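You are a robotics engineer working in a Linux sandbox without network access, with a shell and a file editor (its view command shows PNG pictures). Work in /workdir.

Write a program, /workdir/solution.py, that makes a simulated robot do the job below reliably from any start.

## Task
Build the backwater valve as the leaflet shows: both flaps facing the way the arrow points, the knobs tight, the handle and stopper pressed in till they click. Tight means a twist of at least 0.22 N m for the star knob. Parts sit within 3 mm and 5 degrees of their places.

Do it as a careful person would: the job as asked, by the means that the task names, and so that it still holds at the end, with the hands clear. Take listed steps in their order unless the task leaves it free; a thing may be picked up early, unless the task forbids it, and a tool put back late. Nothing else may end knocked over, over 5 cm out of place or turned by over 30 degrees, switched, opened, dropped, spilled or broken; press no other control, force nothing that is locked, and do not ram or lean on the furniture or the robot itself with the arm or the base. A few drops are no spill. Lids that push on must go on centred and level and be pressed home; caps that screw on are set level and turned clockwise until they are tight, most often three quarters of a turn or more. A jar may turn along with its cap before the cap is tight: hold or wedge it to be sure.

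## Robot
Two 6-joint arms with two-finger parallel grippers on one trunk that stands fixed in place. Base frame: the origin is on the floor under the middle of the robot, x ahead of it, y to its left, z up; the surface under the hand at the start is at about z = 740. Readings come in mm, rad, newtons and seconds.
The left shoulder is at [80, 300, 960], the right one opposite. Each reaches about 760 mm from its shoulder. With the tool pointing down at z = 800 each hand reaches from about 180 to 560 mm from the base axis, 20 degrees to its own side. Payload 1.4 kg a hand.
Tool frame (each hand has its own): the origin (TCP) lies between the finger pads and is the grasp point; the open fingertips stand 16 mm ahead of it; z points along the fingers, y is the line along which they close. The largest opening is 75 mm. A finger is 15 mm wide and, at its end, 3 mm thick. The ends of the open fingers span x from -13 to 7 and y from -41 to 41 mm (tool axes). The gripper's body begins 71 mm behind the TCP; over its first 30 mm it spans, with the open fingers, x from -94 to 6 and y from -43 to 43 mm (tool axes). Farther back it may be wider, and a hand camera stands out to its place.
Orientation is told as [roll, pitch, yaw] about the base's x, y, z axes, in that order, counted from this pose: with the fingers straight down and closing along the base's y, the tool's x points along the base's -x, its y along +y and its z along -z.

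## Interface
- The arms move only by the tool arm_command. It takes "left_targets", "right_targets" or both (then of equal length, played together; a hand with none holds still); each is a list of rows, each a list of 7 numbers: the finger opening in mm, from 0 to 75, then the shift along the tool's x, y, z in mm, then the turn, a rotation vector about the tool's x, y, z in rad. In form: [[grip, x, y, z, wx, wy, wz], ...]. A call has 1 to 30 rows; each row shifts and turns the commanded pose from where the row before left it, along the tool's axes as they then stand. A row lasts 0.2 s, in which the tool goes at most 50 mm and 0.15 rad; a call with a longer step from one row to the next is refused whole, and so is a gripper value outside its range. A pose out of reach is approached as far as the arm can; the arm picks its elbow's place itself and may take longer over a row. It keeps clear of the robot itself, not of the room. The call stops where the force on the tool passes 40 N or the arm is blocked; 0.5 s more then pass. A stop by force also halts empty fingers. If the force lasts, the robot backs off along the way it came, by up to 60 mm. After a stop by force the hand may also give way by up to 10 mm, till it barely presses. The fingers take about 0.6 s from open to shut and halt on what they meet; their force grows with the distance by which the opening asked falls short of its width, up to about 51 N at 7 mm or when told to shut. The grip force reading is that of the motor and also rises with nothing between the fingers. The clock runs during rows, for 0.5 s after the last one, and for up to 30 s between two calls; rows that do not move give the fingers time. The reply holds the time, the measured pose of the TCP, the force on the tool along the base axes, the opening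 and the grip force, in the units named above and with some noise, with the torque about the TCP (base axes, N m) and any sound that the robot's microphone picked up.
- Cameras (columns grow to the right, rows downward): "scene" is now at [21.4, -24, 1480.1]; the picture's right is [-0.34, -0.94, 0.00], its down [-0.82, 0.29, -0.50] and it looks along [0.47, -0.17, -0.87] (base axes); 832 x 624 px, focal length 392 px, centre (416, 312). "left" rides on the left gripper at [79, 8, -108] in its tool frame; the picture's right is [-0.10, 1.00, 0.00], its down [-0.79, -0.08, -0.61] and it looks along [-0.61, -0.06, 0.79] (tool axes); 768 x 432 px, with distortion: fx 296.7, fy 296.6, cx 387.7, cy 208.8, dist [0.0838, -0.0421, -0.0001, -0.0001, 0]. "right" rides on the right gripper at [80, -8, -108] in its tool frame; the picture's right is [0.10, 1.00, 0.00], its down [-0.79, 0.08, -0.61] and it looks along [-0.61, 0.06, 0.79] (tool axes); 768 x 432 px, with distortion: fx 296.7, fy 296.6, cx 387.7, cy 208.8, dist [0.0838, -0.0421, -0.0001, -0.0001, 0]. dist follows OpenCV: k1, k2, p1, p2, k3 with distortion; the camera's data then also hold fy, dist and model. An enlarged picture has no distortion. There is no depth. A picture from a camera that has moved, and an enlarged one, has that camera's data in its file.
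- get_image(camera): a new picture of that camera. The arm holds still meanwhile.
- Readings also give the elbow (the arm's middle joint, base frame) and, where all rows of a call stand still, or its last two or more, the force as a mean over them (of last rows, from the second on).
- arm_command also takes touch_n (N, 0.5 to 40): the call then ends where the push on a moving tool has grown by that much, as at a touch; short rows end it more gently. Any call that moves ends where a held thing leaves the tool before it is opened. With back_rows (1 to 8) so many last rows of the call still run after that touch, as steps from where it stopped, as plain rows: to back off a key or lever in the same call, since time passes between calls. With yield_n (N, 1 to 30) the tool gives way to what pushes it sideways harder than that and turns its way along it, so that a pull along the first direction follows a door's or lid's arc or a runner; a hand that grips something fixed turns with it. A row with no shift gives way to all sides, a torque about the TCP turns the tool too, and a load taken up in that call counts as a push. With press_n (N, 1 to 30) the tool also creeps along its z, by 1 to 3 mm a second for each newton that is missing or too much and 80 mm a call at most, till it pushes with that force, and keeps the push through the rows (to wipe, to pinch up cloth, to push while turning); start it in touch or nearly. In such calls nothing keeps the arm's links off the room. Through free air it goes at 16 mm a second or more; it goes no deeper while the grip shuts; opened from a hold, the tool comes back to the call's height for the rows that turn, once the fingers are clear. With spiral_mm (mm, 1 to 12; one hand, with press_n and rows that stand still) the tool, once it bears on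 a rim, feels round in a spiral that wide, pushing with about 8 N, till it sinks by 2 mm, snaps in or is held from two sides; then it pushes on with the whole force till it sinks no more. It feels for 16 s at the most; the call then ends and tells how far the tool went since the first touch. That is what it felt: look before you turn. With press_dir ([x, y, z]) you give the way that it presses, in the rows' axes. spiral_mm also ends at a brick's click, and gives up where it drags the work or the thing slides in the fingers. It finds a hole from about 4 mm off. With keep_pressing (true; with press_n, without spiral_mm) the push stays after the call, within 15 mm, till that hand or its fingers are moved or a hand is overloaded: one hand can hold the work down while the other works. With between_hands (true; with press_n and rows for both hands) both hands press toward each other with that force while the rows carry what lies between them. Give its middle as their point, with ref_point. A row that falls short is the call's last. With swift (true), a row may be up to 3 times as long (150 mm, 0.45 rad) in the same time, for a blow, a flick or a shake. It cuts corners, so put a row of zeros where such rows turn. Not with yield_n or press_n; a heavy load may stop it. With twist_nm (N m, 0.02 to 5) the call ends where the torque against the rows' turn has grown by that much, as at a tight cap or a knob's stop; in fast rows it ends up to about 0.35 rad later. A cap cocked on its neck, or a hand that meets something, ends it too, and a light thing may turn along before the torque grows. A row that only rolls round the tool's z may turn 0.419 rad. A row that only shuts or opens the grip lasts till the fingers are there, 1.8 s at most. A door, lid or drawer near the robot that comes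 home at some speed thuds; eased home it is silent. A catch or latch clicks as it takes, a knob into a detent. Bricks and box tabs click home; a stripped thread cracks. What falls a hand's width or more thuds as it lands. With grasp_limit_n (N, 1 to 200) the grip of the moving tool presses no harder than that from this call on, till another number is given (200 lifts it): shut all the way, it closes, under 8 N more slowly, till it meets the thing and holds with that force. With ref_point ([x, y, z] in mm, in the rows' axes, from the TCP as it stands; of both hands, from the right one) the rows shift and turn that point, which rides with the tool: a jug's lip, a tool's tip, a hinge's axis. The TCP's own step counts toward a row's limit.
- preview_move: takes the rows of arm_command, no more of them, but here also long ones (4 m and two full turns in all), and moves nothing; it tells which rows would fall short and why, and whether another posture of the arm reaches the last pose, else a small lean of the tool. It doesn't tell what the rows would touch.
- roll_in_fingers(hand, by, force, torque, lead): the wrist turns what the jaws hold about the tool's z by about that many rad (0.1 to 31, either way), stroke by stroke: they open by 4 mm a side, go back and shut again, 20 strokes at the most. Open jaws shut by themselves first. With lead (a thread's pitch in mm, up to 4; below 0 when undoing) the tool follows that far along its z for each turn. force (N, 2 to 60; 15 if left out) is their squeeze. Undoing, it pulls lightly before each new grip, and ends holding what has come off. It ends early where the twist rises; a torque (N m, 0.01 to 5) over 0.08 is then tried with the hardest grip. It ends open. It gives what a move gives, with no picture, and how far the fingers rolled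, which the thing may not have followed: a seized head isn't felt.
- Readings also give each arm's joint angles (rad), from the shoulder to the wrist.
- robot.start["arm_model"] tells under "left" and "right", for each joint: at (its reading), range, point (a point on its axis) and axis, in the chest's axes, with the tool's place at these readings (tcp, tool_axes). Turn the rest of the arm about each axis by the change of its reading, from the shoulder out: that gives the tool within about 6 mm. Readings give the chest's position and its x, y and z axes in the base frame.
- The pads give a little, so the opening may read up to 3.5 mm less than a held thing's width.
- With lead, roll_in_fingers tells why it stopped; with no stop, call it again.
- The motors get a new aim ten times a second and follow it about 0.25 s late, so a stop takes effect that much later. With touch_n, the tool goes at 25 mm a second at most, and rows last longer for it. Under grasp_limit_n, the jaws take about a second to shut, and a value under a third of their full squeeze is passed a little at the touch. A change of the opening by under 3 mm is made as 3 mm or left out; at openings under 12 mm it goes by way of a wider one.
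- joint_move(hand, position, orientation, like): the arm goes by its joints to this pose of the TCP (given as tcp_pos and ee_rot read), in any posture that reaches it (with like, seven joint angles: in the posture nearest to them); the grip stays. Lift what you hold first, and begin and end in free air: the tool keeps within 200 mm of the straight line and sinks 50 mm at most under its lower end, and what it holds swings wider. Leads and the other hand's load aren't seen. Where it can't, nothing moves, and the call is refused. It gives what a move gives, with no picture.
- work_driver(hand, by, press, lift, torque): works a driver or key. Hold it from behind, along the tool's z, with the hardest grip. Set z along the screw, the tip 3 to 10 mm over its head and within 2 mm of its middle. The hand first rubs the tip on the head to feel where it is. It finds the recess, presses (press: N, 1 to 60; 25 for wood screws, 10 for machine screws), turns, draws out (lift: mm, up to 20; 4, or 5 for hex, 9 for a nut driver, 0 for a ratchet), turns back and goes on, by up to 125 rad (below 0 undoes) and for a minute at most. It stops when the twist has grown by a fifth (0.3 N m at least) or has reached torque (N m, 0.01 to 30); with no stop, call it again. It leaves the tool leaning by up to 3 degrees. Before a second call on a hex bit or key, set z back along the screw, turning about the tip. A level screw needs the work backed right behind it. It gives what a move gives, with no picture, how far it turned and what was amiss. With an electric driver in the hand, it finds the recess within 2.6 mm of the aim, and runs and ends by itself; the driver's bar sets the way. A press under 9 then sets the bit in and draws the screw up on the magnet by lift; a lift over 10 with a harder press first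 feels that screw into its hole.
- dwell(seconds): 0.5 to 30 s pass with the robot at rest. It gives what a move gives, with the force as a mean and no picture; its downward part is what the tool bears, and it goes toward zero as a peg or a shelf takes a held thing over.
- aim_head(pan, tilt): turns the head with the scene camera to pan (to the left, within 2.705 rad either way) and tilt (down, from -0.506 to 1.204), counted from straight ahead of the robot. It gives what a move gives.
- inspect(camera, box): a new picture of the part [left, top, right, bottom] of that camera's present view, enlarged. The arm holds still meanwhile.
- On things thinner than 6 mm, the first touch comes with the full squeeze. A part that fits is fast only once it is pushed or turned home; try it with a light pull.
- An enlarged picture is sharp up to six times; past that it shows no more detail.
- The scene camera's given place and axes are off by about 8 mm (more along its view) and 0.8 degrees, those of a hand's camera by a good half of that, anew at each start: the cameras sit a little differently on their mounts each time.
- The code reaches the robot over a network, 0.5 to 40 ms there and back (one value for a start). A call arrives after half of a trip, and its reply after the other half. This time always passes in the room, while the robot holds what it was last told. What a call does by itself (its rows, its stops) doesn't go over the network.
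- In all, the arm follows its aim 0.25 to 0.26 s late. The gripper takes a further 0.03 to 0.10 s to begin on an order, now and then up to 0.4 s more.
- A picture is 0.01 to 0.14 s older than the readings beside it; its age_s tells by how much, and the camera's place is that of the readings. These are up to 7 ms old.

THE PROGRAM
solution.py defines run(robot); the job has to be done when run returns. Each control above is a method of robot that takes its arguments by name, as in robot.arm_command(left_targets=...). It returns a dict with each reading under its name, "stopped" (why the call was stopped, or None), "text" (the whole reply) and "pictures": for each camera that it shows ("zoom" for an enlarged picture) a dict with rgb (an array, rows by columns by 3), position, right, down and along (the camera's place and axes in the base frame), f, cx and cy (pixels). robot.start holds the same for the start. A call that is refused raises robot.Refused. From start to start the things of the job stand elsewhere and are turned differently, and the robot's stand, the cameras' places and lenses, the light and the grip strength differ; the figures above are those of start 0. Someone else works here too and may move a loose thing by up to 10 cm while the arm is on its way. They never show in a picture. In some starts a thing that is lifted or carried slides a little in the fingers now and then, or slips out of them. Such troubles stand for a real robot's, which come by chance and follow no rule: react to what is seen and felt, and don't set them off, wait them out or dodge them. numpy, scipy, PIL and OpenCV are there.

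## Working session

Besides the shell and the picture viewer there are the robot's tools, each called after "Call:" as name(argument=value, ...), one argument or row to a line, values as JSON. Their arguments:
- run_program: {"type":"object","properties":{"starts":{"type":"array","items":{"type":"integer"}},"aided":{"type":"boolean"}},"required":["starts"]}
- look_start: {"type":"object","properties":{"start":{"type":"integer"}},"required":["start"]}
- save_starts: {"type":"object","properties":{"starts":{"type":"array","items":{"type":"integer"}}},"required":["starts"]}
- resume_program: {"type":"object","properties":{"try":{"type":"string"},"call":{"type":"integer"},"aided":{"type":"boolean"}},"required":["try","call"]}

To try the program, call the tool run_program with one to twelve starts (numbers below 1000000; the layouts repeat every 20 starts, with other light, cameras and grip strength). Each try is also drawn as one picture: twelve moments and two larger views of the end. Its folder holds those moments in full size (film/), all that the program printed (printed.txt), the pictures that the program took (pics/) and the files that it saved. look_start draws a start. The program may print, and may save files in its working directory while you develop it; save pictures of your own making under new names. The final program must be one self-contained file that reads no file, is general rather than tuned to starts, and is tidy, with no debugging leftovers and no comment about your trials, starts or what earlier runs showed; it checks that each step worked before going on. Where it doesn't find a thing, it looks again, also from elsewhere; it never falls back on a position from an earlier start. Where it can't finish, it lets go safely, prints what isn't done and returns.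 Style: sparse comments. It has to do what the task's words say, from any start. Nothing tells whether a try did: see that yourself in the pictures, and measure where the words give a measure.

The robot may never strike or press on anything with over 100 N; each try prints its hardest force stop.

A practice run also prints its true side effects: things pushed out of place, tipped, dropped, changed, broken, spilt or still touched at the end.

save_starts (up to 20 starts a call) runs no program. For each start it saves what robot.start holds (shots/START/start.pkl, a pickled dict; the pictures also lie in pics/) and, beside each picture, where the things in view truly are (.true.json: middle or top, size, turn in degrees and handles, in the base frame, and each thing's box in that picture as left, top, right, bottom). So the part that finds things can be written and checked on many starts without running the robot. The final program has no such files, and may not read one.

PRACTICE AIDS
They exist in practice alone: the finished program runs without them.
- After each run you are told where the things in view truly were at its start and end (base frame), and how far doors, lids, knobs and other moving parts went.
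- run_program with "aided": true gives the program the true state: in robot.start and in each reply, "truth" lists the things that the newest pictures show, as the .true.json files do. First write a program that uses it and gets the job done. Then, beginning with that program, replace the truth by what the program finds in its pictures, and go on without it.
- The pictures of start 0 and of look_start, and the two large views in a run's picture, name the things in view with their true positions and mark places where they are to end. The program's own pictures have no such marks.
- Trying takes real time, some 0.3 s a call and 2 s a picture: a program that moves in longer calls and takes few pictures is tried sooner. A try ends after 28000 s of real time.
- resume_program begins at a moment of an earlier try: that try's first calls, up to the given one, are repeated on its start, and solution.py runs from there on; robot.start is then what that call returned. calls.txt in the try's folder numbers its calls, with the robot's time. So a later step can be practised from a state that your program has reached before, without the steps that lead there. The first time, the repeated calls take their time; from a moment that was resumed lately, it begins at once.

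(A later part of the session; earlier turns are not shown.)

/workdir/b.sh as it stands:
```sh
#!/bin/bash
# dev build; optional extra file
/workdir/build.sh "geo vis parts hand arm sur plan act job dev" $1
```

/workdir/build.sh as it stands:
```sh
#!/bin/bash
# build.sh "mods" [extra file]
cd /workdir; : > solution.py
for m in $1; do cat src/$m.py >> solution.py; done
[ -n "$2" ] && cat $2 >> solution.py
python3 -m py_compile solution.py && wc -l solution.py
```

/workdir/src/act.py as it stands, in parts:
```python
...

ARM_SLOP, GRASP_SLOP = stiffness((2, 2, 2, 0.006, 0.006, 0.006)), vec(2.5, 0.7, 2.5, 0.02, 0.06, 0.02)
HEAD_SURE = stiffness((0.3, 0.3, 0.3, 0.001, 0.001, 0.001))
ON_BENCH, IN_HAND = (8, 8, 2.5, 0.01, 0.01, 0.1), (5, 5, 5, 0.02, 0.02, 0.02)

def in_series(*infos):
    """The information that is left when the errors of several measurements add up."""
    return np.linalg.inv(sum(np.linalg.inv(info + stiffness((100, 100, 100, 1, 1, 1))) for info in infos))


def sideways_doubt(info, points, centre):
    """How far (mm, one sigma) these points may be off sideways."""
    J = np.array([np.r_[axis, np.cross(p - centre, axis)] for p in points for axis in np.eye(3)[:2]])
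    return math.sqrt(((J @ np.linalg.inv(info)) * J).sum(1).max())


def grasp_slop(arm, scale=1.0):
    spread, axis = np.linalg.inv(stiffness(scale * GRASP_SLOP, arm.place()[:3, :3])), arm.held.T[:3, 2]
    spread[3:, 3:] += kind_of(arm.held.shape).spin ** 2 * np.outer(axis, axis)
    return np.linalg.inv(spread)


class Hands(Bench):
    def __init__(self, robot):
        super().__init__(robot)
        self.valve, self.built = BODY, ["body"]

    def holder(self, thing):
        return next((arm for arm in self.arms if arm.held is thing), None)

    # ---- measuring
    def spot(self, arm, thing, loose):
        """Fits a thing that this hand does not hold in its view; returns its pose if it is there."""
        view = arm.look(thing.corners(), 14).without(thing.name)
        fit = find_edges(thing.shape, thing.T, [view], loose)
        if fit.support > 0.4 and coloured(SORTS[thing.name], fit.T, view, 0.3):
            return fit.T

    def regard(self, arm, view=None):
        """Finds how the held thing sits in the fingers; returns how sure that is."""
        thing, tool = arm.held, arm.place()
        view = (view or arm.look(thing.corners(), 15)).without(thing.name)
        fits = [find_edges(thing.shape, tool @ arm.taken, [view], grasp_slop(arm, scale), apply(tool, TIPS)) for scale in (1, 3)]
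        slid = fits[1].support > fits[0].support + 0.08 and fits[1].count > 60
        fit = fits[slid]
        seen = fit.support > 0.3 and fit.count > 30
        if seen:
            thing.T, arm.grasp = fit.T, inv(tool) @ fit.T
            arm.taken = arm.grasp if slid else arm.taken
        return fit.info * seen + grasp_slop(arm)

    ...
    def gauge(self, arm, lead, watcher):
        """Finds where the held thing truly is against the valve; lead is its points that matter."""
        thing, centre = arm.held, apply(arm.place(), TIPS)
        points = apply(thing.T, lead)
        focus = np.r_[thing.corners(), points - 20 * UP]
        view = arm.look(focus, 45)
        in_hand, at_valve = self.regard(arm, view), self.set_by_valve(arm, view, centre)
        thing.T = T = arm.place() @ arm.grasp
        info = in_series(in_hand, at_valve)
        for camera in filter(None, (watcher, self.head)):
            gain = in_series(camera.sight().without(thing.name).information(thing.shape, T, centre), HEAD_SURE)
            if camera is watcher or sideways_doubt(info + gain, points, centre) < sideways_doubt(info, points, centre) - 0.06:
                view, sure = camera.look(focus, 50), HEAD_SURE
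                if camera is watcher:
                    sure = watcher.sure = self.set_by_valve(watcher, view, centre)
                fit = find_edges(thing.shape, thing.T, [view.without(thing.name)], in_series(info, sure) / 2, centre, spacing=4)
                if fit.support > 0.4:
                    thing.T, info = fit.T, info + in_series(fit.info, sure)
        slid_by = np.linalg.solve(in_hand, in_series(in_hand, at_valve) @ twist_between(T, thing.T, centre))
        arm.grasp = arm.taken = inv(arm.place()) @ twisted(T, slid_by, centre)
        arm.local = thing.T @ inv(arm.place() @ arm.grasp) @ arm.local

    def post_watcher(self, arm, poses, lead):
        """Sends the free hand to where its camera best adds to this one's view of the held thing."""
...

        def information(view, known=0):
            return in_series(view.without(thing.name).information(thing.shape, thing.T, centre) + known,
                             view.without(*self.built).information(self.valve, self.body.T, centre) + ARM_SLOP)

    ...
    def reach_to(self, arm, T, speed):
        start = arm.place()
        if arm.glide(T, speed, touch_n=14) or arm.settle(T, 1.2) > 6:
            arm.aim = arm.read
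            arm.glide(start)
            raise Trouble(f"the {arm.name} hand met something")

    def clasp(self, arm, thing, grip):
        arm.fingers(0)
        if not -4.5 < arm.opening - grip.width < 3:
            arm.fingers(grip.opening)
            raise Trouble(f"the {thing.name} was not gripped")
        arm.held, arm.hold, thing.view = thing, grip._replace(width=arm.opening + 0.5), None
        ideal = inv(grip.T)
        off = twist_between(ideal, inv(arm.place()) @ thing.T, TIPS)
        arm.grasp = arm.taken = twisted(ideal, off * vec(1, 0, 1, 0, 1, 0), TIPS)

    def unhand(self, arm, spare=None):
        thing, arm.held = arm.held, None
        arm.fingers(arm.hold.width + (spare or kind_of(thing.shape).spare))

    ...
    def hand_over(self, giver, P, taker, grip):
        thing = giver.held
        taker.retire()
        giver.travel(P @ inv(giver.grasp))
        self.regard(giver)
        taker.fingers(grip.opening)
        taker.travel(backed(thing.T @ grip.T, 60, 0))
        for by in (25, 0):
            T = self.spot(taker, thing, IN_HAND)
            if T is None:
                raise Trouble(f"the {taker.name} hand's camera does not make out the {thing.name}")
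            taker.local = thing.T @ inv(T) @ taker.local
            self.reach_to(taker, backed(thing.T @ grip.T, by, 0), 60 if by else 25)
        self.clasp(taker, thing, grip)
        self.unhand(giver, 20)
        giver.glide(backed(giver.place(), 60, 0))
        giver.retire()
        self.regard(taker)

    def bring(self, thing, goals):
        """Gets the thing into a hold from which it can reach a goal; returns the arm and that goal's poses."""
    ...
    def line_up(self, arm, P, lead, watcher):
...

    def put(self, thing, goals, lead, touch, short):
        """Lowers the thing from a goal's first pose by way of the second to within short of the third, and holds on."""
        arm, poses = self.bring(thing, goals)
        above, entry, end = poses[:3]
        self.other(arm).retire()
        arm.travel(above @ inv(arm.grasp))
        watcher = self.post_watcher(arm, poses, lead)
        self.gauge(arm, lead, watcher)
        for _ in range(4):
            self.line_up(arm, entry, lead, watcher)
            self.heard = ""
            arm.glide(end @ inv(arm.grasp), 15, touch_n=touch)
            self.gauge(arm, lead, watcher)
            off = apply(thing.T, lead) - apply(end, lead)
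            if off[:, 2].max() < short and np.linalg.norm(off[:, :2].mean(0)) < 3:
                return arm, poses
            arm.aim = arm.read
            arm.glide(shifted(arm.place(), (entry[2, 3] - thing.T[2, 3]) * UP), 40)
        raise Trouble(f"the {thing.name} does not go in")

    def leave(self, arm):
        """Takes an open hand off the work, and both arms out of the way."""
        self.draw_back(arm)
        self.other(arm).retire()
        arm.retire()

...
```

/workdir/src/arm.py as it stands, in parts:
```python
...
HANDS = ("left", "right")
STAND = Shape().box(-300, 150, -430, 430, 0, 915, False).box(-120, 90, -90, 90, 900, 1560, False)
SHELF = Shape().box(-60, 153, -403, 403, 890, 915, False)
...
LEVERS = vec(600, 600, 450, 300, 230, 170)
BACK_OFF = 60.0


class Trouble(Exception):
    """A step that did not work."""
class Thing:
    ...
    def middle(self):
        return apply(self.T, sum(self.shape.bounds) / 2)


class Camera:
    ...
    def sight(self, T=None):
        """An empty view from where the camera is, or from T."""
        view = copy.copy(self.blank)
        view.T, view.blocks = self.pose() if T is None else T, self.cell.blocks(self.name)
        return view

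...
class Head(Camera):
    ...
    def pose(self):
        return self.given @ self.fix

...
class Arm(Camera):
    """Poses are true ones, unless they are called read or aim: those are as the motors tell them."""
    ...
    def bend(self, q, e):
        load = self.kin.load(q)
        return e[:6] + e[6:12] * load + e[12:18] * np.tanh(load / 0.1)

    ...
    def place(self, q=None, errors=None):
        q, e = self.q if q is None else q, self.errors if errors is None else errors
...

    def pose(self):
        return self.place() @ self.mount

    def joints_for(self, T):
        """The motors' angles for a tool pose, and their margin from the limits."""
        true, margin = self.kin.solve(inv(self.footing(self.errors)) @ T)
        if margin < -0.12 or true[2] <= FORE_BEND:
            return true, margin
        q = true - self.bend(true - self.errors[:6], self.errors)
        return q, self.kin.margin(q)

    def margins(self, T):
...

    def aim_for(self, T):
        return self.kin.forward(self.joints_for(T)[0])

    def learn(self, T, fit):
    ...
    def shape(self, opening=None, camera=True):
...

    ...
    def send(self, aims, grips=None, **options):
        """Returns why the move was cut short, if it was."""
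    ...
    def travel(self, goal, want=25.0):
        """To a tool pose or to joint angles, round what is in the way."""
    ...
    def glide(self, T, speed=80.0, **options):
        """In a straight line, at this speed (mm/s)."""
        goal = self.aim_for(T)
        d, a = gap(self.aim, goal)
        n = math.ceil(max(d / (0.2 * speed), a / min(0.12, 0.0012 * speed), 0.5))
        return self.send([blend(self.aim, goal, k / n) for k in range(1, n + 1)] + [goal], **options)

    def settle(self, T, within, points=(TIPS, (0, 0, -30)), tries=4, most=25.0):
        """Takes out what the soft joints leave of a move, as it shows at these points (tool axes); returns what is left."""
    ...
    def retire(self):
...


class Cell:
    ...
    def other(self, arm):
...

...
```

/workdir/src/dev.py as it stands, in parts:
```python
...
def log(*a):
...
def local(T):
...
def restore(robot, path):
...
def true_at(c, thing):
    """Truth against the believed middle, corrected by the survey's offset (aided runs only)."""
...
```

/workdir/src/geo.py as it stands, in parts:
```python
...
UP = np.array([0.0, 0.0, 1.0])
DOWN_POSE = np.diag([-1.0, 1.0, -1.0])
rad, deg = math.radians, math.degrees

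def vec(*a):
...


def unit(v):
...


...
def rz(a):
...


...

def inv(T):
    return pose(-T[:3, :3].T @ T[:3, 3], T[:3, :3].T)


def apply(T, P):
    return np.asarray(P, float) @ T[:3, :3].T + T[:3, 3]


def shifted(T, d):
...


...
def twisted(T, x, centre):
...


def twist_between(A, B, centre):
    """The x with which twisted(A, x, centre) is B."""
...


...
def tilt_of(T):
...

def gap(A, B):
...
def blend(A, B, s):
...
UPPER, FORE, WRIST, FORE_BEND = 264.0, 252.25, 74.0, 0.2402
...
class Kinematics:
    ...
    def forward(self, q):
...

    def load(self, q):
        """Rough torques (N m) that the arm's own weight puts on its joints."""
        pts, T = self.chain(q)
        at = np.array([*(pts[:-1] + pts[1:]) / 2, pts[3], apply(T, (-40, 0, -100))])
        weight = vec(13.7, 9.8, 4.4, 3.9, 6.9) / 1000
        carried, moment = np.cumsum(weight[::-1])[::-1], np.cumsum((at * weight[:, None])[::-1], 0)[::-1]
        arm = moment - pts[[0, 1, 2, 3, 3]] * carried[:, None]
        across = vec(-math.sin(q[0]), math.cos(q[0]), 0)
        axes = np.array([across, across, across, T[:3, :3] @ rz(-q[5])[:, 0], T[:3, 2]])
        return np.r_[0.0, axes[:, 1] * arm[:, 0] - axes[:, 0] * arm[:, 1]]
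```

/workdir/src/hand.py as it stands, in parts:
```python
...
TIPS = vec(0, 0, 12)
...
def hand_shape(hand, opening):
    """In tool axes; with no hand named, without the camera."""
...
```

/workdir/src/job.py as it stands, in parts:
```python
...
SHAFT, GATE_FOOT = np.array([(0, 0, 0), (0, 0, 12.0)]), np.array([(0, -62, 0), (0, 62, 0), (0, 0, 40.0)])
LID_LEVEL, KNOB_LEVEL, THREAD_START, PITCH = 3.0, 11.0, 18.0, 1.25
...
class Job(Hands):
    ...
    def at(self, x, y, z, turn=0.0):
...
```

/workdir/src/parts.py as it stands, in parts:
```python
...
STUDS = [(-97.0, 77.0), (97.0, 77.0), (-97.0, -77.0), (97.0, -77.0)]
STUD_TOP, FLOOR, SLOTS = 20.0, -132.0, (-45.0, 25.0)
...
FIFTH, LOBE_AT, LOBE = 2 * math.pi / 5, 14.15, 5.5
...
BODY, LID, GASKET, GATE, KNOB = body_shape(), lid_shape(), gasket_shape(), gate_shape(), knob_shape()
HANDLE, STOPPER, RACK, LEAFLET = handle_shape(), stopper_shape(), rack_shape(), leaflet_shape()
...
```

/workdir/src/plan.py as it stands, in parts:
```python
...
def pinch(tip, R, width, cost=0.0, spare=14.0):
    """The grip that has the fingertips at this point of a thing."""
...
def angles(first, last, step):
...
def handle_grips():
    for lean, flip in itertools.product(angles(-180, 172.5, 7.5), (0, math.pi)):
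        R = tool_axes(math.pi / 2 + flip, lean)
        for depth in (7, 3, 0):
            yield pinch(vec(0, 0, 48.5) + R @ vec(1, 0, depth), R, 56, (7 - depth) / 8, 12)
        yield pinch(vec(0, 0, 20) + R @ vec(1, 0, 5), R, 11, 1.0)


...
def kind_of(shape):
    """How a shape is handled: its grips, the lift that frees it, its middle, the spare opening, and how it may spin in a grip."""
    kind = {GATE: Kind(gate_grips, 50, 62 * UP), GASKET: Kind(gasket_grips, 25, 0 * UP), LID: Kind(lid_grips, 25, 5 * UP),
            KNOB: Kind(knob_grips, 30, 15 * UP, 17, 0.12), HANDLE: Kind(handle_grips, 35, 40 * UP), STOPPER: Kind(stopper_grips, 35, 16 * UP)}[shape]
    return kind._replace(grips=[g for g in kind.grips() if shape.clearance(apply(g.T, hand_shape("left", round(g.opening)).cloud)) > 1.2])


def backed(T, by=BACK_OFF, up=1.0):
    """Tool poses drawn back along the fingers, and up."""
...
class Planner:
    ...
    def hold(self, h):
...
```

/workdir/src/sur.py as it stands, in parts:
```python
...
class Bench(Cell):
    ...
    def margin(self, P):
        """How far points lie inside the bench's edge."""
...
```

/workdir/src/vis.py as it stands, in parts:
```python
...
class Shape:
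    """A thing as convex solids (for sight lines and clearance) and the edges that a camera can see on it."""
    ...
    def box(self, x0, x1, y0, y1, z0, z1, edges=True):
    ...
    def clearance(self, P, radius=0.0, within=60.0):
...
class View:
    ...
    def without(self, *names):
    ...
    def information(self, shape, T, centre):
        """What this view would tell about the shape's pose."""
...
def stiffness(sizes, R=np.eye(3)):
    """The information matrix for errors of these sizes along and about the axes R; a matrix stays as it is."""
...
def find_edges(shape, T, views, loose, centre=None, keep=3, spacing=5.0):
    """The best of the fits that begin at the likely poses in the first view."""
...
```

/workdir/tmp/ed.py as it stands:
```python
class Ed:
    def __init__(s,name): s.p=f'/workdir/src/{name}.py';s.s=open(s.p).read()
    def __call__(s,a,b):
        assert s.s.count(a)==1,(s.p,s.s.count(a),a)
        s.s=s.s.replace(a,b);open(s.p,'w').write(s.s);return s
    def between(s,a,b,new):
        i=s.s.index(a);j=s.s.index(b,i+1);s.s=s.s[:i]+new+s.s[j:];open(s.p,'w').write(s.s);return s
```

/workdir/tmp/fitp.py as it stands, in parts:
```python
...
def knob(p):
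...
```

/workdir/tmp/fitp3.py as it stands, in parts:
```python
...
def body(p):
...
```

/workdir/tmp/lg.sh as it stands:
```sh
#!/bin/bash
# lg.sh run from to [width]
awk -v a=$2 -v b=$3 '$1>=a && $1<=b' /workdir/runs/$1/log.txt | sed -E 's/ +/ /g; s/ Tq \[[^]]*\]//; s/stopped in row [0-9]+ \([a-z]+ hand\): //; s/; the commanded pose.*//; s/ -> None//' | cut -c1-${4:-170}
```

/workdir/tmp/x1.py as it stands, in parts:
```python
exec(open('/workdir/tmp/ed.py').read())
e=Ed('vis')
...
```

```bash
cd /workdir; f() { tmp/lg.sh $@ 200 | sed -E 's/lead \[\[[^ ]* [^ ]* [^ ]* /lead /; s/the force on the tool changed[^|]*/STOP /' | cut -c1-175 | grep -v "^ *\[\|scan\|review\|search\|settle"; }; grep -n "TROUBLE in put\|TROUBLE in hand\|PLAN" runs/019_start4/log.txt | sed -E 's/ +/ /g' | cut -c1-230 | head -20; n=$(grep -m1 "TROUBLE in clasp" runs/019_start4/log.txt | awk '{print $1}'); f 019_start4 $((n-14)) $((n+8))
```

```text
189: 83 155s PLAN steel gate 0.8 cpu 0.0: (take left w44([1,0,121] 8)) put <-45.0,0.0,-132.0 y0 t0>
209: 94 169s PLAN steel gate 0.7 cpu 0.0: put <-45.0,0.0,-132.0 y0 t0>
267: 125 231s PLAN black gate 4.5 cpu 1.7: (take left w14([0,-3,115] 15)) (pass <388.9,-217.6,243.8 y65 t87> right w6([0,-41,97] 75)) put <25.0,0.0,-90.0 y0 t0>
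287: 137 247s PLAN black gate 4.5 cpu 1.6: (pass <388.9,-217.6,243.8 y65 t87> right w6([0,-41,97] 75)) put <25.0,0.0,-90.0 y0 t0>
309: 156 296s PLAN black gate 1.5 cpu 0.0: put <25.0,0.0,-90.0 y0 t0>
450: 243 386s TROUBLE in put : the black gate does not go in
473: 249 411s PLAN black gate 3.5 cpu 1.6: (pass <275.6,-461.6,93.8 y-9 t45> left w44([5,0,125] 45)) put <25.0,0.0,-132.0 y0 t0>
491: 262 437s TROUBLE in hand_over : the black gate was not gripped
492: 262 437s TROUBLE in put : the black gate was not gripped
526: 274 462s PLAN black gate 3.5 cpu 1.6: (pass <275.6,-461.6,93.8 y-9 t45> left w44([5,0,125] 45)) put <25.0,0.0,-132.0 y0 t0>
544: 287 489s TROUBLE in hand_over : the black gate was not gripped
545: 287 489s TROUBLE in put : the black gate was not gripped
574: 295 508s PLAN black gate 3.5 cpu 1.6: (pass <275.6,-461.6,93.8 y-9 t45> left w44([5,0,125] 45)) put <25.0,0.0,-132.0 y0 t0>
592: 310 536s TROUBLE in hand_over : the black gate was not gripped
593: 310 536s TROUBLE in put : the black gate was not gripped
622: 318 555s PLAN black gate 3.5 cpu 1.6: (pass <275.6,-461.6,93.8 y-9 t45> left w44([5,0,125] 45)) put <25.0,0.0,-132.0 y0 t0>
640: 335 585s TROUBLE in hand_over : the black gate was not gripped
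641: 335 585s TROUBLE in put : the black gate was not gripped
672: 346 608s PLAN black gate 3.5 cpu 1.7: (pass <275.6,-461.6,93.8 y-9 t45> left w44([5,0,125] 45)) put <25.0,0.0,-132.0 y0 t0>
690: 359 635s TROUBLE in hand_over : the black gate was not gripped
 248 411s R travel [-1.2 -0.3 1.7 1.2 0. 0. ] | at [ 447.3 -835.9 173.3] lag [ 2.4 2. -17.4] open 5.3 F [-0. -1. -1.] 
 248 411s clear_off left
 248 411s clear_off right
 248 411s locate black gate <25.0,0.0,-132.0 y0 t0> (0.70 0.01)
 249 411s `locate -> black gate 
 249 411s put black gate ((0.00 (<25.0,0.0,22.0 y0 t0> <25.0,0.0,8.0 y0 t0> <25.0,0.0,-132.0 y0 t0>)) (0.26 (<25.0,0.0,22.0 y0 t0> <25.0,0.0,8.0 y0 t0> <25.0,0.0,-121.5 y0 t0>
 249 411s PLAN black gate 3.5 cpu 1.6: (pass <275.6,-461.6,93.8 y-9 t45> left w44([5,0,125] 45)) put <25.0,0.0,-132.0 y0 t0>
 249 411s hand_over right <275.6,-461.6,93.8 y-9 t45> left w44([5,0,125] 45)
 251 420s R travel <297.9,-448.3,203.9 y-107 t142> | at [ 297.2 -452.2 201.6] lag [-3.4 -2.4 -2.4] open 5.3 F [ 1. 0. -1.] 
 252 420s ~ regard GATE sup 0.82 n 227 moved [ 0.3 -0.4 -1. -3.4 1.6 -1.4]
 252 420s ~ regard GATE sup 0.86 n 228 moved [-0.5 -0.5 -3.6 -4.4 2.9 -1.1]
 253 422s L fingers 58.00 | at [-287. -82.7 183.3] lag [-0.3 -0.2 0.1] open 58.5 F [ 0. -0. -0.] 
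 254 428s L travel <272.1,-338.1,215.8 y-157 t125> | at [ 271.4 -339.2 216.9] lag [-0.7 -0.8 -0.5] open 58.5 F [-2. 2. -1.] 
 255 428s ~ spot GATE sup 0.63 n 435 moved [-1.2 -2.4 1.4 -1.1 0.7 -0. ]
 255 428s spot left black gate (5 5 5 0.02 0.02 0.02) -> <277.7,-476.9,93.5 y-11 t49> 
 256 431s L glide <290.5,-360.2,195.9 y-157 t125> 60 touch_n=14 | at [ 302.4 -353.1 205.6] lag [-1.1 -1. 1.9] open 58.5 F [ 2. -0. 0.] 
 258 432s ~ spot GATE sup 0.60 n 494 moved [-1.9 11.2 2.7 0.3 0.5 -0.3]
 258 432s spot left black gate (5 5 5 0.02 0.02 0.02) -> <267.3,-466.7,93.9 y-11 t48> 
 259 434s L glide <303.6,-375.9,181.6 y-157 t125> 25 touch_n=14 | at [ 328.5 -359.2 193.4] lag [-0.8 0.8 -2.5] open 58.5 F [-2. 1. -1.] 
 261 436s L fingers 0 | at [ 330.4 -359.9 196.5] lag [-0.3 -0.4 0.1] open 0.0 F [ 1. 1. -1.] 
 262 437s L fingers 58.00 | at [ 330.4 -359.7 196.5] lag [-0.1 -0.2 0.1] open 57.8 F [-1. 0. 1.] 
 262 437s TROUBLE in clasp : the black gate was not gripped
 262 437s TROUBLE in hand_over : the black gate was not gripped
 262 437s TROUBLE in put : the black gate was not gripped
 262 437s recover
 262 437s clear_off left
 263 439s L glide <320.0,-347.0,215.4 y-159 t122> 40 | at [ 325.7 -327.3 208.3] lag [ 6.5 -3.1 -16.5] open 57.8 F [-29. 16. -22.] 
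 264 441s STOPPED the force on the tool passed its limit at 40 N (the readings are from after the stop)
 264 441s TROUBLE in travel : the left arm was stopped on its way: the force on the tool passed its limit at 40 N (the readings are from after the stop)
 264 441s TROUBLE in clear_off : the left arm was stopped on its way: the force on the tool passed its limit at 40 N (the readings are from after the stop)
 264 441s clear_off right
 265 442s R glide <296.6,-455.2,230.0 y-107 t143> 40 | at [ 296.5 -456. 230. ] lag [-0.6 -0.5 0. ] open 5.3 F [-0. -1. -2.] 
 266 444s R glide <296.5,-456.0,260.0 y-107 t143> 40 | at [ 295.3 -457. 257.9] lag [-1.5 0.2 -2.1] open 5.3 F [-0. -0. -2.] 
 267 445s R glide <295.3,-457.0,287.9 y-107 t144> 40 | at [ 296.1 -456.5 286.1] lag [ 0.9 -0.2 -1.8] open 5.3 F [-2. 1. -2.] 
 268 446s TEXT right hand out of reach, approached as far as the arm can: row 2 (row 2: joint 4 at its end (1 is at the shoulder); short by 4.0 mm and 0.017 rad)
 268 446s R glide <296.1,-456.5,316.1 y-107 t144> 40 | at [ 293.9 -458.3 295.3] lag [0. 0. 0.] open 5.3 F [1. 1. 0.] 
 270 454s R travel [-1.2 -0.3 1.7 1.2 0. 0. ] | at [ 448.6 -835.6 189.3] lag [ 3.6 1.4 -1.4] open 5.3 F [ 0. 2. -2.] 
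 270 454s clear_off left
```

```bash
cd /workdir
python3 - <<'EOF'
exec(open('tmp/ed.py').read())
e=Ed('geo')
e('''def inv(T):
    return pose(-T[:3, :3].T @ T[:3, 3], T[:3, :3].T)


''','')
e("rad, deg = math.radians, math.degrees","rad, deg, inv = math.radians, math.degrees, np.linalg.inv")
e('''    def load(self, q):''','''    def levers(self, q, point):
        """How a point of the tool moves (mm) per rad of each joint."""
        return np.array([apply(self.forward(q + d), point) - apply(self.forward(q - d), point) for d in np.eye(6) / 2000]) * 1000

    def load(self, q):''')
e=Ed('arm')
e("STAND = Shape().box(-300, 150, -430, 430, 0, 915, False)","STAND = Shape().box(-300, 164, -430, 430, 0, 925, False)")
e("BACK_OFF = 60.0\n","SPRINGS = vec(250, 250, 250, 15, 15, 15) * 1000  # N mm per rad\nBACK_OFF = 60.0\n")
e('''        if margin < -0.12 or true[2] <= FORE_BEND:
            return true, margin
        q = true - self.bend(true - self.errors[:6], self.errors)
        return q, self.kin.margin(q)
''','''        if margin < -0.4:
            return true, margin
        q = true - self.bend(true - self.errors[:6], self.errors)
        return q, min(self.kin.margin(q), margin if true[2] <= FORE_BEND else math.inf)
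''')
e('''    def aim_for(self, T):
        return self.kin.forward(self.joints_for(T)[0])
''','''    def aim_for(self, T, force=None, at=None):
        """With a force: the aim at which the springy joints push so at a point, while the tool is held at T."""
        q = self.joints_for(T)[0]
        if force is not None:
            q = q + self.kin.levers(q, apply(inv(T), at)) @ force / SPRINGS
        return self.kin.forward(np.clip(q, self.kin.low + 0.005, self.kin.high - 0.005))
''')
e('''        goal = self.aim_for(T)
        d, a = gap(self.aim, goal)
        n = math.ceil(max(d / (0.2 * speed), a / min(0.12, 0.0012 * speed), 0.5))
        return self.send([blend(self.aim, goal, k / n) for k in range(1, n + 1)] + [goal], **options)
''','''        start, goal = self.aim, self.aim_for(T)
        (d, a), way = gap(start, goal), goal[:3, 3] - start[:3, 3]
        n = math.ceil(max(d / (0.2 * speed), a / min(0.12, 0.0012 * speed), 0.5))
        stop = self.send([blend(start, goal, k / n) for k in range(1, n + 1)] + [goal], **options)
        if stop and "on the row's line" in stop:
            self.aim = blend(start, goal, np.clip((self.read - start)[:3, 3] @ way / (d * d + 1e-6), 0, 1))
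        return stop
''')
e=Ed('act')
e("vec(2.5, 0.7, 2.5, 0.02, 0.06, 0.02)","vec(2.5, 0.6, 2.5, 0.012, 0.06, 0.012)\nALONG_PADS = vec(1, 0, 1, 0, 1, 0)")
e("stiffness(scale * GRASP_SLOP, arm.place()[:3, :3])","stiffness(GRASP_SLOP * (1 + (scale - 1) * ALONG_PADS), arm.place()[:3, :3])")
e('''class Hands(Bench):''','''def between_pads(arm, grasp):
    """The nearest grasp that the pads allow: slid along them, and spun if the thing can spin."""
    ideal = inv(arm.hold.T)
    grasp = twisted(ideal, twist_between(ideal, grasp, TIPS) * ALONG_PADS, TIPS)
    return grasp


def edge_on(thing, view):
    return thing.shape is GATE and abs(unit(thing.middle() - view.T[:3, 3]) @ thing.T[:3, 0]) < 0.25


class Hands(Bench):''')
EOF
grep -n "arm.hold\b\|\.hold\.\|\.taken" src/*.py
```

```text
src/act.py:30:    ideal = inv(arm.hold.T)
src/act.py:60:        fits = [find_edges(thing.shape, tool @ arm.taken, [view], grasp_slop(arm, scale), apply(tool, TIPS)) for scale in (1, 3)]
src/act.py:66:            arm.taken = arm.grasp if slid else arm.taken
src/act.py:98:        arm.grasp = arm.taken = inv(arm.place()) @ twisted(T, slid_by, centre)
src/act.py:133:        arm.held, arm.hold, thing.view = thing, grip._replace(width=arm.opening + 0.5), None
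src/act.py:136:        arm.grasp = arm.taken = twisted(ideal, off * vec(1, 0, 1, 0, 1, 0), TIPS)
src/act.py:140:        arm.fingers(arm.hold.width + (spare or kind_of(thing.shape).spare))
src/arm.py:101:        self.held, self.hold, self.grasp, self.taken, self.local = None, None, np.eye(4), np.eye(4), np.eye(4)
src/arm.py:362:            if arm.held and arm.opening < arm.hold.width - 4.5:
src/job.py:108:        knob, width, across = arm.held, arm.hold.width, inv(arm.grasp)[:3, 1]
src/plan.py:112:            self.grips.append(self.holder.hold._replace(T=inv(self.holder.grasp)))
```

```bash
cd /workdir; python3 - <<'EOF'
exec(open('tmp/ed.py').read())
e=Ed('act')
e('''    """The nearest grasp that the pads allow: slid along them, and spun if the thing can spin."""
    ideal = inv(arm.hold.T)
    grasp = twisted(ideal, twist_between(ideal, grasp, TIPS) * ALONG_PADS, TIPS)
    return grasp
''','''    """The nearest grasp that lies flat between the pads."""
    ideal = inv(arm.hold.T)
    return twisted(ideal, twist_between(ideal, grasp, TIPS) * ALONG_PADS, TIPS)
''')
e('''        thing, tool = arm.held, arm.place()
        view = (view''','''        thing, tool = arm.held, arm.place()
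        if edge_on(thing, arm.sight()):
            return grasp_slop(arm)
        view = (view''')
e("arm.taken = arm.grasp if slid else arm.taken","arm.taken = between_pads(arm, arm.grasp) if slid else arm.taken")
e('''                fit = find_edges(thing.shape, thing.T, [view.without(thing.name)], in_series(info, sure) / 2, centre, spacing=4)
                if fit.support > 0.4:
''','''                view = view.without(thing.name)
                fit = find_edges(thing.shape, thing.T, [view], in_series(info, sure) / 2, centre, spacing=4)
                if camera is watcher and edge_on(thing, arm.sight()):
                    slid = find_edges(thing.shape, thing.T, [view], in_series(info, sure, grasp_slop(arm, 3)), centre, spacing=4)
                    fit = slid if slid.support > fit.support + 0.08 else fit
                if fit.support > 0.4:
''')
e('''        arm.grasp = arm.taken = inv(arm.place()) @ twisted(T, slid_by, centre)
''','''        arm.grasp = inv(arm.place()) @ twisted(T, slid_by, centre)
        arm.taken = between_pads(arm, arm.grasp)
        arm.grasp = arm.taken if edge_on(thing, arm.sight()) else arm.grasp
''')
e('''        def information(view, known=0):
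            return in_series(view.without(thing.name).information(thing.shape, thing.T, centre) + known,
''','''        def information(view, known=0):
            return in_series(view.without(thing.name).information(thing.shape, thing.T, centre) * (not edge_on(thing, view)) + known,
''')
e('''            if camera is watcher or sideways_doubt(info + gain, points, centre) < sideways_doubt(info, points, centre) - 0.06:
''','''            gain = gain * (not edge_on(thing, camera.sight()))
            if camera is watcher or sideways_doubt(info + gain, points, centre) < sideways_doubt(info, points, centre) - 0.06:
''')
e('''        ideal = inv(grip.T)
        off = twist_between(ideal, inv(arm.place()) @ thing.T, TIPS)
        arm.grasp = arm.taken = twisted(ideal, off * vec(1, 0, 1, 0, 1, 0), TIPS)
''','''        arm.grasp = arm.taken = between_pads(arm, inv(arm.place()) @ thing.T)
''')
e.between('''        taker.travel(backed(thing.T @ grip.T, 60, 0))''','''        self.unhand(giver, 20)''','''        taker.travel(backed(thing.T @ grip.T, 60, 0))
        try:
            for by in (25, 0):
                T = self.spot(taker, thing, IN_HAND)
                if T is None:
                    raise Trouble(f"the {taker.name} hand's camera does not make out the {thing.name}")
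                taker.local = thing.T @ inv(T) @ taker.local
                self.reach_to(taker, backed(thing.T @ grip.T, by, 0), 60 if by else 25)
            self.clasp(taker, thing, grip)
        except Trouble:
            taker.glide(backed(taker.place(), 45, 0), 50)
            raise
''')
e.between('''    def put(self''','''    def leave(''','''    def work_in(self, arm, P, force):
        """Bears on the held thing where it has come to rest, and rubs it round in a spiral so that it can slip in."""
        P = shifted(P, (arm.held.T - P)[2, 3] * UP)
        ways = [rz(k * math.pi / 4)[:, 0] * share for k, share in enumerate(np.r_[0, np.linspace(0, 1, 17), [1] * 6, 0.5, 0])]
        aims = [arm.aim_for(shifted(P, RUB * way) @ inv(arm.grasp), force * (SIDEWAYS * way - UP), P[:3, 3]) for way in ways]
        arm.send(aims + aims[-1:])

    def lower(self, arm, end, force, short):
        """Takes the held thing down to the end in growing steps, working it past what it catches on."""
        step, stuck = 6.0, 0
        for _ in range(25):
            high = (arm.held.T - end)[2, 3]
            to = max(high - step, 0)
            arm.glide(shifted(end, to * UP) @ inv(arm.grasp), 20, touch_n=14)
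            step, high = 1.6 * step, (arm.held.T - end)[2, 3]
            if high - to > 3.2 and high > short:
                self.work_in(arm, end, force * (1 + stuck))
                step, stuck = 6.0, (stuck + 1) * (high - (arm.held.T - end)[2, 3] < 2.5 + stuck)
            elif to == 0 or high - to > 3.2:
                return True
            if stuck == 3:
                break
        return False

    def put(self, thing, goals, lead, seat):
        """Lines the thing up at a goal's second pose, by way of the first, till seat gets it in from there; holds on."""
        arm, poses = self.bring(thing, goals)
        self.other(arm).retire()
        arm.travel(poses[0] @ inv(arm.grasp))
        watcher = self.post_watcher(arm, poses, lead)
        self.gauge(arm, lead, watcher)
        for _ in range(4):
            self.line_up(arm, poses[1], lead, watcher)
            if seat(arm, poses[2]):
                self.gauge(arm, lead, watcher)
                off = (apply(thing.T, lead) - apply(poses[2], lead)).mean(0)
                if np.linalg.norm(off[:2]) < 5.5 and off[2] < (poses[1] - poses[2])[2, 3] * 0.75:
                    return arm, poses
            arm.glide(shifted(poses[1], 3 * UP) @ inv(arm.grasp), 30, touch_n=20)
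        raise Trouble(f"the {thing.name} does not go in")

''')
e("ON_BENCH, IN_HAND =","RUB, SIDEWAYS = 1.0, 0.9\nON_BENCH, IN_HAND =")
e=Ed('plan')
e("        yield pinch(vec(0, 0, 20) + R @ vec(1, 0, 5), R, 11, 1.0)","        yield pinch(vec(0, 0, 15) + R @ vec(1, 0, 5), R, 11, 1.0)")
e('''    return kind._replace(grips=[g for g in kind.grips() if shape.clearance(apply(g.T, hand_shape("left", round(g.opening)).cloud)) > 1.2])
''','''
    def free(grip):
        openings = (grip.opening, grip.width + 7)[:1 + (shape is HANDLE)]
        return all(shape.clearance(apply(grip.T, hand_shape("left", round(opening)).cloud)) > 1.2 + 2 * k for k, opening in enumerate(openings))

    return kind._replace(grips=list(filter(free, kind.grips())))
''')
EOF
cat > tmp/e21.py <<'EOF'

def run(robot):
    global RUB, SIDEWAYS
    job = restore(robot, '/workdir/runs/019_start2/state_290.pkl')
    try:
        stud = STUDS[0]; knob = job.things['knob 1']
        steps = ((40, 0), (STUD_TOP + 4, 0), (THREAD_START, 0), (KNOB_LEVEL, FIFTH / 2), (KNOB_LEVEL, FIFTH))
        goals = [(0, [job.at(*stud, z, a - turn) for z, turn in steps]) for a in angles(0, 348, 12)]
        arm, poses = job.bring(knob, goals); lead = SHAFT
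        arm.travel(poses[0] @ inv(arm.grasp)); watcher = job.post_watcher(arm, poses, lead); job.gauge(arm, lead, watcher)
        job.line_up(arm, poses[1], lead, watcher)
        def where(): return f"{(local(knob.T)[:3, 3] - (*stud, 0)).round(1)} t{deg(tilt_of(knob.T)):.1f} F{arm.force.round(0)}"
        def hold(P, F, n=3): arm.send([arm.aim_for(P @ inv(arm.grasp), F, P[:3, 3])] * n)
        side = unit(np.cross(UP, arm.place()[:3, 2]))
        for off in [(0, 0), (2, 0), (-2, 0), (0, 2), (0, -2), (3.5, 0), (0, -3.5), (0, 3.5), (0, 0)]:
            d = job.body.T[:3, :3] @ vec(*off, 0); E, P = shifted(poses[1], d), shifted(poses[2], d)
            arm.glide(E @ inv(arm.grasp), 30); arm.settle(E @ inv(arm.grasp), 0.6, apply(arm.grasp, lead), 8)
            arm.glide(P @ inv(arm.grasp), 20); print(off, 'down', where())
            P = shifted(P, (knob.T - P)[2, 3] * UP)
            job.work_in(arm, P, 2.5); print('   rubbed', where())
            job.gauge(arm, lead, watcher); print('   gauge', where(), true_at(job, knob))
            P = knob.T.copy(); r = []
            for s in (1, -1): hold(P, 2.0 * s * side - 1.5 * UP); r.append(knob.T[:3, 3] @ side)
            print('   sweep', round(r[0] - r[1], 1), where())
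            arm.glide(poses[1] @ inv(arm.grasp), 30)
        job.line_up(arm, poses[1], lead, watcher); arm.glide(poses[2] @ inv(arm.grasp), 20); job.work_in(arm, poses[2], 2.5); print('in', where())
        P = knob.T.copy()
        hold(P, 2.5 * UP); print('pull before', where()); arm.glide(poses[2] @ inv(arm.grasp), 20); job.work_in(arm, poses[2], 2.5); print('in', where())
        P = knob.T.copy()
        for a0, a1 in ((0, 0.3), (0.3, 0.6), (0.6, FIFTH)):
            Ps = [P @ pose(R=rz(-a)) for a in np.linspace(a0, a1, 6)]
            arm.send([arm.aim_for(Q @ inv(arm.grasp), -2.5 * UP, Q[:3, 3]) for Q in Ps]); print('turned', a1, where())
            hold(Ps[-1], 2.5 * UP); print('   pull', where(), arm.opening); hold(Ps[-1], 0 * UP); hold(Ps[-1], -2.5 * UP); print('   back', where())
    except Exception: log(traceback.format_exc()); print(traceback.format_exc()[-800:])
EOF
./b.sh tmp/e21.py
```

```text
2490 solution.py
```

Call:
resume_program(
  try="019_start2",
  call=290,
  aided=true,
)

```text
start 2: the program ran to its end; ended at 772 s after 184 calls; force stops 1, the hardest at 40 N; side effects: bw knob3 is still touched; picture: runs/022_start2/film.png
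truly, at the start (base frame, mm): steel flap gate middle [567.0, 204.0, 815.0], turned -178.0 degrees; black flap gate middle [637.0, 206.0, 815.0], turned -178.0 degrees; lid gasket middle [404.0, 229.0, 757.0], turned -90.0 degrees; backwater valve lid middle [600.0, -415.0, 758.0], turned 85.0 degrees; star knob middle [350.0, 65.0, 753.0], turned 76.0 degrees; star knob middle [357.0, -31.0, 753.0], turned 53.0 degrees; star knob middle [398.0, -177.0, 753.0], turned 10.0 degrees; star knob middle [416.0, 48.0, 753.0], turned -129.0 degrees; locking handle middle [481.0, -221.0, 752.0], turned -95.0 degrees; test stopper middle [434.0, -75.0, 756.0], turned -91.0 degrees; lever block middle [415.0, -290.0, 757.0], turned -90.0 degrees; gasket rest middle [404.0, 229.0, 748.0], turned -90.0 degrees; gate rack middle [607.0, 205.0, 762.0], turned 2.0 degrees
truly, at the end (base frame, mm): backwater valve lid middle [570.0, -40.0, 911.0], turned -90.0 degrees; star knob middle [350.0, 65.0, 753.0], turned 76.0 degrees; star knob middle [357.0, -31.0, 753.0], turned 53.0 degrees; star knob middle [398.0, -177.0, 753.0], turned 10.0 degrees; star knob middle [646.0, 68.0, 915.0], turned -149.0 degrees; locking handle middle [481.0, -221.0, 752.0], turned -95.0 degrees; test stopper middle [434.0, -75.0, 756.0], turned -91.0 degrees; gate rack middle [607.0, 205.0, 762.0], turned 2.0 degrees; gasket rest middle [404.0, 230.0, 748.0], turned -90.0 degrees; lever block middle [415.0, -290.0, 757.0], turned -90.0 degrees; backwater valve leaflet middle [868.0, -371.0, 873.0], turned -103.0 degrees
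p 4.1 [ 3.5 -0.6 19.6] t0.9 F[-3.  2. -1.]
(2, 0) down [ 1.3  0.1 20.2] t0.2 F[ 1. -1.  5.]
   rubbed [ 1.  -0.1 19.7] t0.3 F[ 2. -1.  6.]
   gauge [ 0.9  0.1 19.1] t1.0 F[ 2. -1.  6.] true [647.0, 56.0, 921.0] y-77.0 t0
   sweep 3.9 [ 3.8 -0.6 19.1] t1.2 F[-2.  2. -1.]
(-2, 0) down [-0.8  0.2 22. ] t0.8 F[ 6. -5. -4.]
   rubbed [-1.  -0.1 21.8] t0.7 F[ 9. -6. -5.]
   gauge [ 1.  -0.6 19.3] t0.7 F[ 9. -6. -5.] true [647.0, 56.0, 921.0] y-80.0 t0
   sweep 2.6 [ 2.9 -0.9 19.9] t0.8 F[ 5. -1. -7.]
(0, 2) down [ 0.2  0.6 21.4] t0.3 F[ 4. -6. -7.]
   rubbed [ 0.1  0.2 20.3] t0.7 F[ -3.  -1. -12.]
   gauge [ 1.  -0.2 19.4] t1.4 F[ -3.  -1. -12.] true [647.0, 56.0, 921.0] y-80.0 t0
   sweep 2.2 [ 2.5 -0.6 20. ] t1.4 F[  0.  -0. -11.]
(0, -2) down [ 0.9 -0.9 23.5] t0.7 F[ 14. -11. -15.]
   rubbed [-26.   -2.   42.2] t4.8 F[-1.  0.  1.]
   gauge [-29.6  -0.3  44.4] t6.0 F[-1.  0.  1.] true [646.0, 85.0, 946.0] y-75.0 t6
   sweep 15.8 [-44.7  -1.5  68.7] t10.1 F[0. 0. 0.]
(3.5, 0) down [-10.9   3.3  31. ] t2.7 F[-1.  0. -1.]
   rubbed [-11.   -3.7  34.8] t2.6 F[ 1.  1. -0.]
   gauge [-11.8  -2.7  34. ] t2.6 F[ 1.  1. -0.] true [645.0, 67.0, 936.0] y-76.0 t2
   sweep 18.1 [-17.3  -1.3  44.7] t3.6 F[-2.  0. -1.]
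(0, -3.5) down [-0.8 -3.5 20.2] t0.1 F[ 2. -1.  1.]
   rubbed [ 2.  -1.1 19.6] t0.8 F[ 4. -2.  1.]
   gauge [ 0.5 -0.5 19.3] t1.2 F[ 4. -2.  1.] true [647.0, 56.0, 921.0] y-78.0 t1
   sweep 9.1 [ 7.1 -1.6 21.3] t2.1 F[-2.  3. -1.]
(0, 3.5) down [ 1.4  5.6 19.5] t0.7 F[-2.  0. -1.]
   rubbed [-2.2  2.  17.6] t0.8 F[-2.  1.  5.]
   gauge [ 0.   0.3 18.8] t0.6 F[-2.  1.  5.] true [647.0, 56.0, 921.0] y-83.0 t0
   sweep 3.8 [ 2.8 -0.6 18.9] t0.5 F[-3.  1.  1.]
(0, 0) down [-3.2 -6.4 19.9] t0.4 F[-0.  0.  1.]
   rubbed [-1.7 -1.2 19.1] t1.3 F[-0. -0.  7.]
   gauge [-3.1 -0.3 19.9] t1.7 F[-0. -0.  7.] true [647.0, 60.0, 922.0] y-78.0 t1
   sweep 8.1 [ 0.9  1.6 20.8] t2.4 F[-1.  0.  3.]
in [-5.1 -8.8 12.2] t2.1 F[-20.   4.   8.]
pull before [-5.2 -8.6 14.1] t2.1 F[-17.   3.   4.]
in [-4.7 -8.1 11.5] t2.2 F[-24.   6.  10.]
turned 0.3 [-6.1 -6.6  9.9] t1.6 F[-28.   7.  18.]
   pull [-6.  -6.  12.3] t1.4 F[-25.   6.  12.] 36.4
   back [-10.8 -11.3  11.3] t3.5 F[-0.  1.  1.]
turned 0.6 [-7.1 -8.4  9.7] t2.4 F[-6.  2. 11.]
   pull [-6.6 -7.6 11.6] t2.2 F[-7.  4.  2.] 36.4
   back [-7.2 -8.1  9.2] t2.3 F[-7.  5.  9.]
turned 1.2566370614359172 [-7.2 -3.1  9.4] t1.3 F[-2.  4.  5.]
   pull [-6.8 -2.5 11.6] t1.2 F[-1.  3.  1.] 36.4
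   back [-7.4 -2.7  9.9] t1.2 F[-0.  4.  8.]
```

```bash
cd /workdir; head -8 runs/022_start2/printed.txt; tmp/lg.sh 022_start2 322 385 150 | grep -v "~ \|gauge\|^ *\[" | sed -E 's/<[^>]*y[^>]*>/&/; s/\[\[.*//' | cut -c1-140 | head -40; grep -h "heard" runs/022_start2/log.txt
```

```text
(0, 0) down [ 0.8 -1.  19.5] t0.2 F[-4.  2. -1.]
   rubbed [ 0.4 -1.1 18.4] t0.6 F[-4.  2.  1.]
   gauge [ 0.2  0.3 18.6] t0.6 F[-4.  2.  1.] true [647.0, 56.0, 921.0] y-79.0 t0
   sweep 4.1 [ 3.5 -0.6 19.6] t0.9 F[-3.  2. -1.]
(2, 0) down [ 1.3  0.1 20.2] t0.2 F[ 1. -1.  5.]
   rubbed [ 1.  -0.1 19.7] t0.3 F[ 2. -1.  6.]
   gauge [ 0.9  0.1 19.1] t1.0 F[ 2. -1.  6.] true [647.0, 56.0, 921.0] y-77.0 t0
   sweep 3.9 [ 3.8 -0.6 19.1] t1.2 F[-2.  2. -1.]
 322 576s L settle <-94.2,67.3,44.2 y-79 t128> 0.60 
 323 578s L glide <-94.2,67.3,38.2 y-79 t128> 20 | at [-93.5 66.3 39.8] lag [-1. -0.7 1.5] open 36.0 F [-4. 2. -1.] 
 329 588s L glide <-93.5,66.7,45.1 y-78 t128> 30 | at [-91.6 66.2 42.9] lag [-0.6 -1.9 -2.3] open 36.0 F [ 2. -2. -1.] 
 330 589s L glide <-91.5,66.7,45.1 y-78 t128> 30 | at [-90.9 66.1 45.7] lag [-0.6 -0.6 0.5] open 36.0 F [ 0. -0. 0.] 
 332 590s L settle <-91.5,66.7,45.1 y-78 t128> 0.60 
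 333 592s L glide <-91.5,66.7,39.1 y-78 t128> 20 | at [-92.1 66.8 41.3] lag [0. 0.7 2.1] open 36.0 F [ 1. -1. 5.] 
 339 602s L glide <-94.2,67.2,45.5 y-81 t128> 30 | at [-93.6 67.3 42.5] lag [ 0.1 -0.5 -3. ] open 36.0 F [ 3. -2. -1.] 
 340 603s L glide <-96.2,67.2,45.5 y-81 t128> 30 | at [-94.1 67.3 42.5] lag [ 0.1 -2. -3. ] open 36.0 F [ 2. -3. -2.] 
 348 610s L settle <-96.2,67.2,45.5 y-81 t128> 0.60 
 349 611s L glide <-96.2,67.2,39.5 y-81 t128> 20 | at [-95. 67.2 43.4] lag [-0. -1.1 3.9] open 36.0 F [ 6. -5. -4.] 
 355 621s L glide <-94.3,66.5,45.7 y-81 t129> 30 | at [-93.5 66.3 42.4] lag [-0.2 -0.8 -3.3] open 36.0 F [ 4. -2. -14.] 
 356 622s L glide <-94.3,68.5,45.7 y-81 t129> 30 | at [-93.4 66.4 42.9] lag [-2.1 -0.9 -2.9] open 36.0 F [ 5. -4. -13.] 
 364 630s L settle <-94.3,68.5,45.7 y-81 t129> 0.60 
 365 631s L glide <-94.3,68.5,39.7 y-81 t129> 20 | at [-94. 67.2 43.2] lag [-1.3 -0.3 3.4] open 36.0 F [ 4. -6. -7.] 
 371 641s L glide <-94.5,67.6,46.0 y-82 t131> 30 | at [-93.3 67.2 43.7] lag [-0.4 -1.2 -2.3] open 36.0 F [ 0. -3. -17.] 
 372 642s L glide <-94.5,65.6,46.0 y-82 t131> 30 | at [-93.1 66.8 44.3] lag [ 1.2 -1.4 -1.7] open 36.0 F [ 10. -7. -13.] 
 380 649s L settle <-94.5,65.6,46.0 y-82 t131> 0.60 
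 381 650s L glide <-94.5,65.6,40.0 y-82 t131> 20 | at [-93.8 66.5 45.5] lag [ 0.9 -0.7 5.5] open 36.0 F [ 14. -11. -15.] 
```

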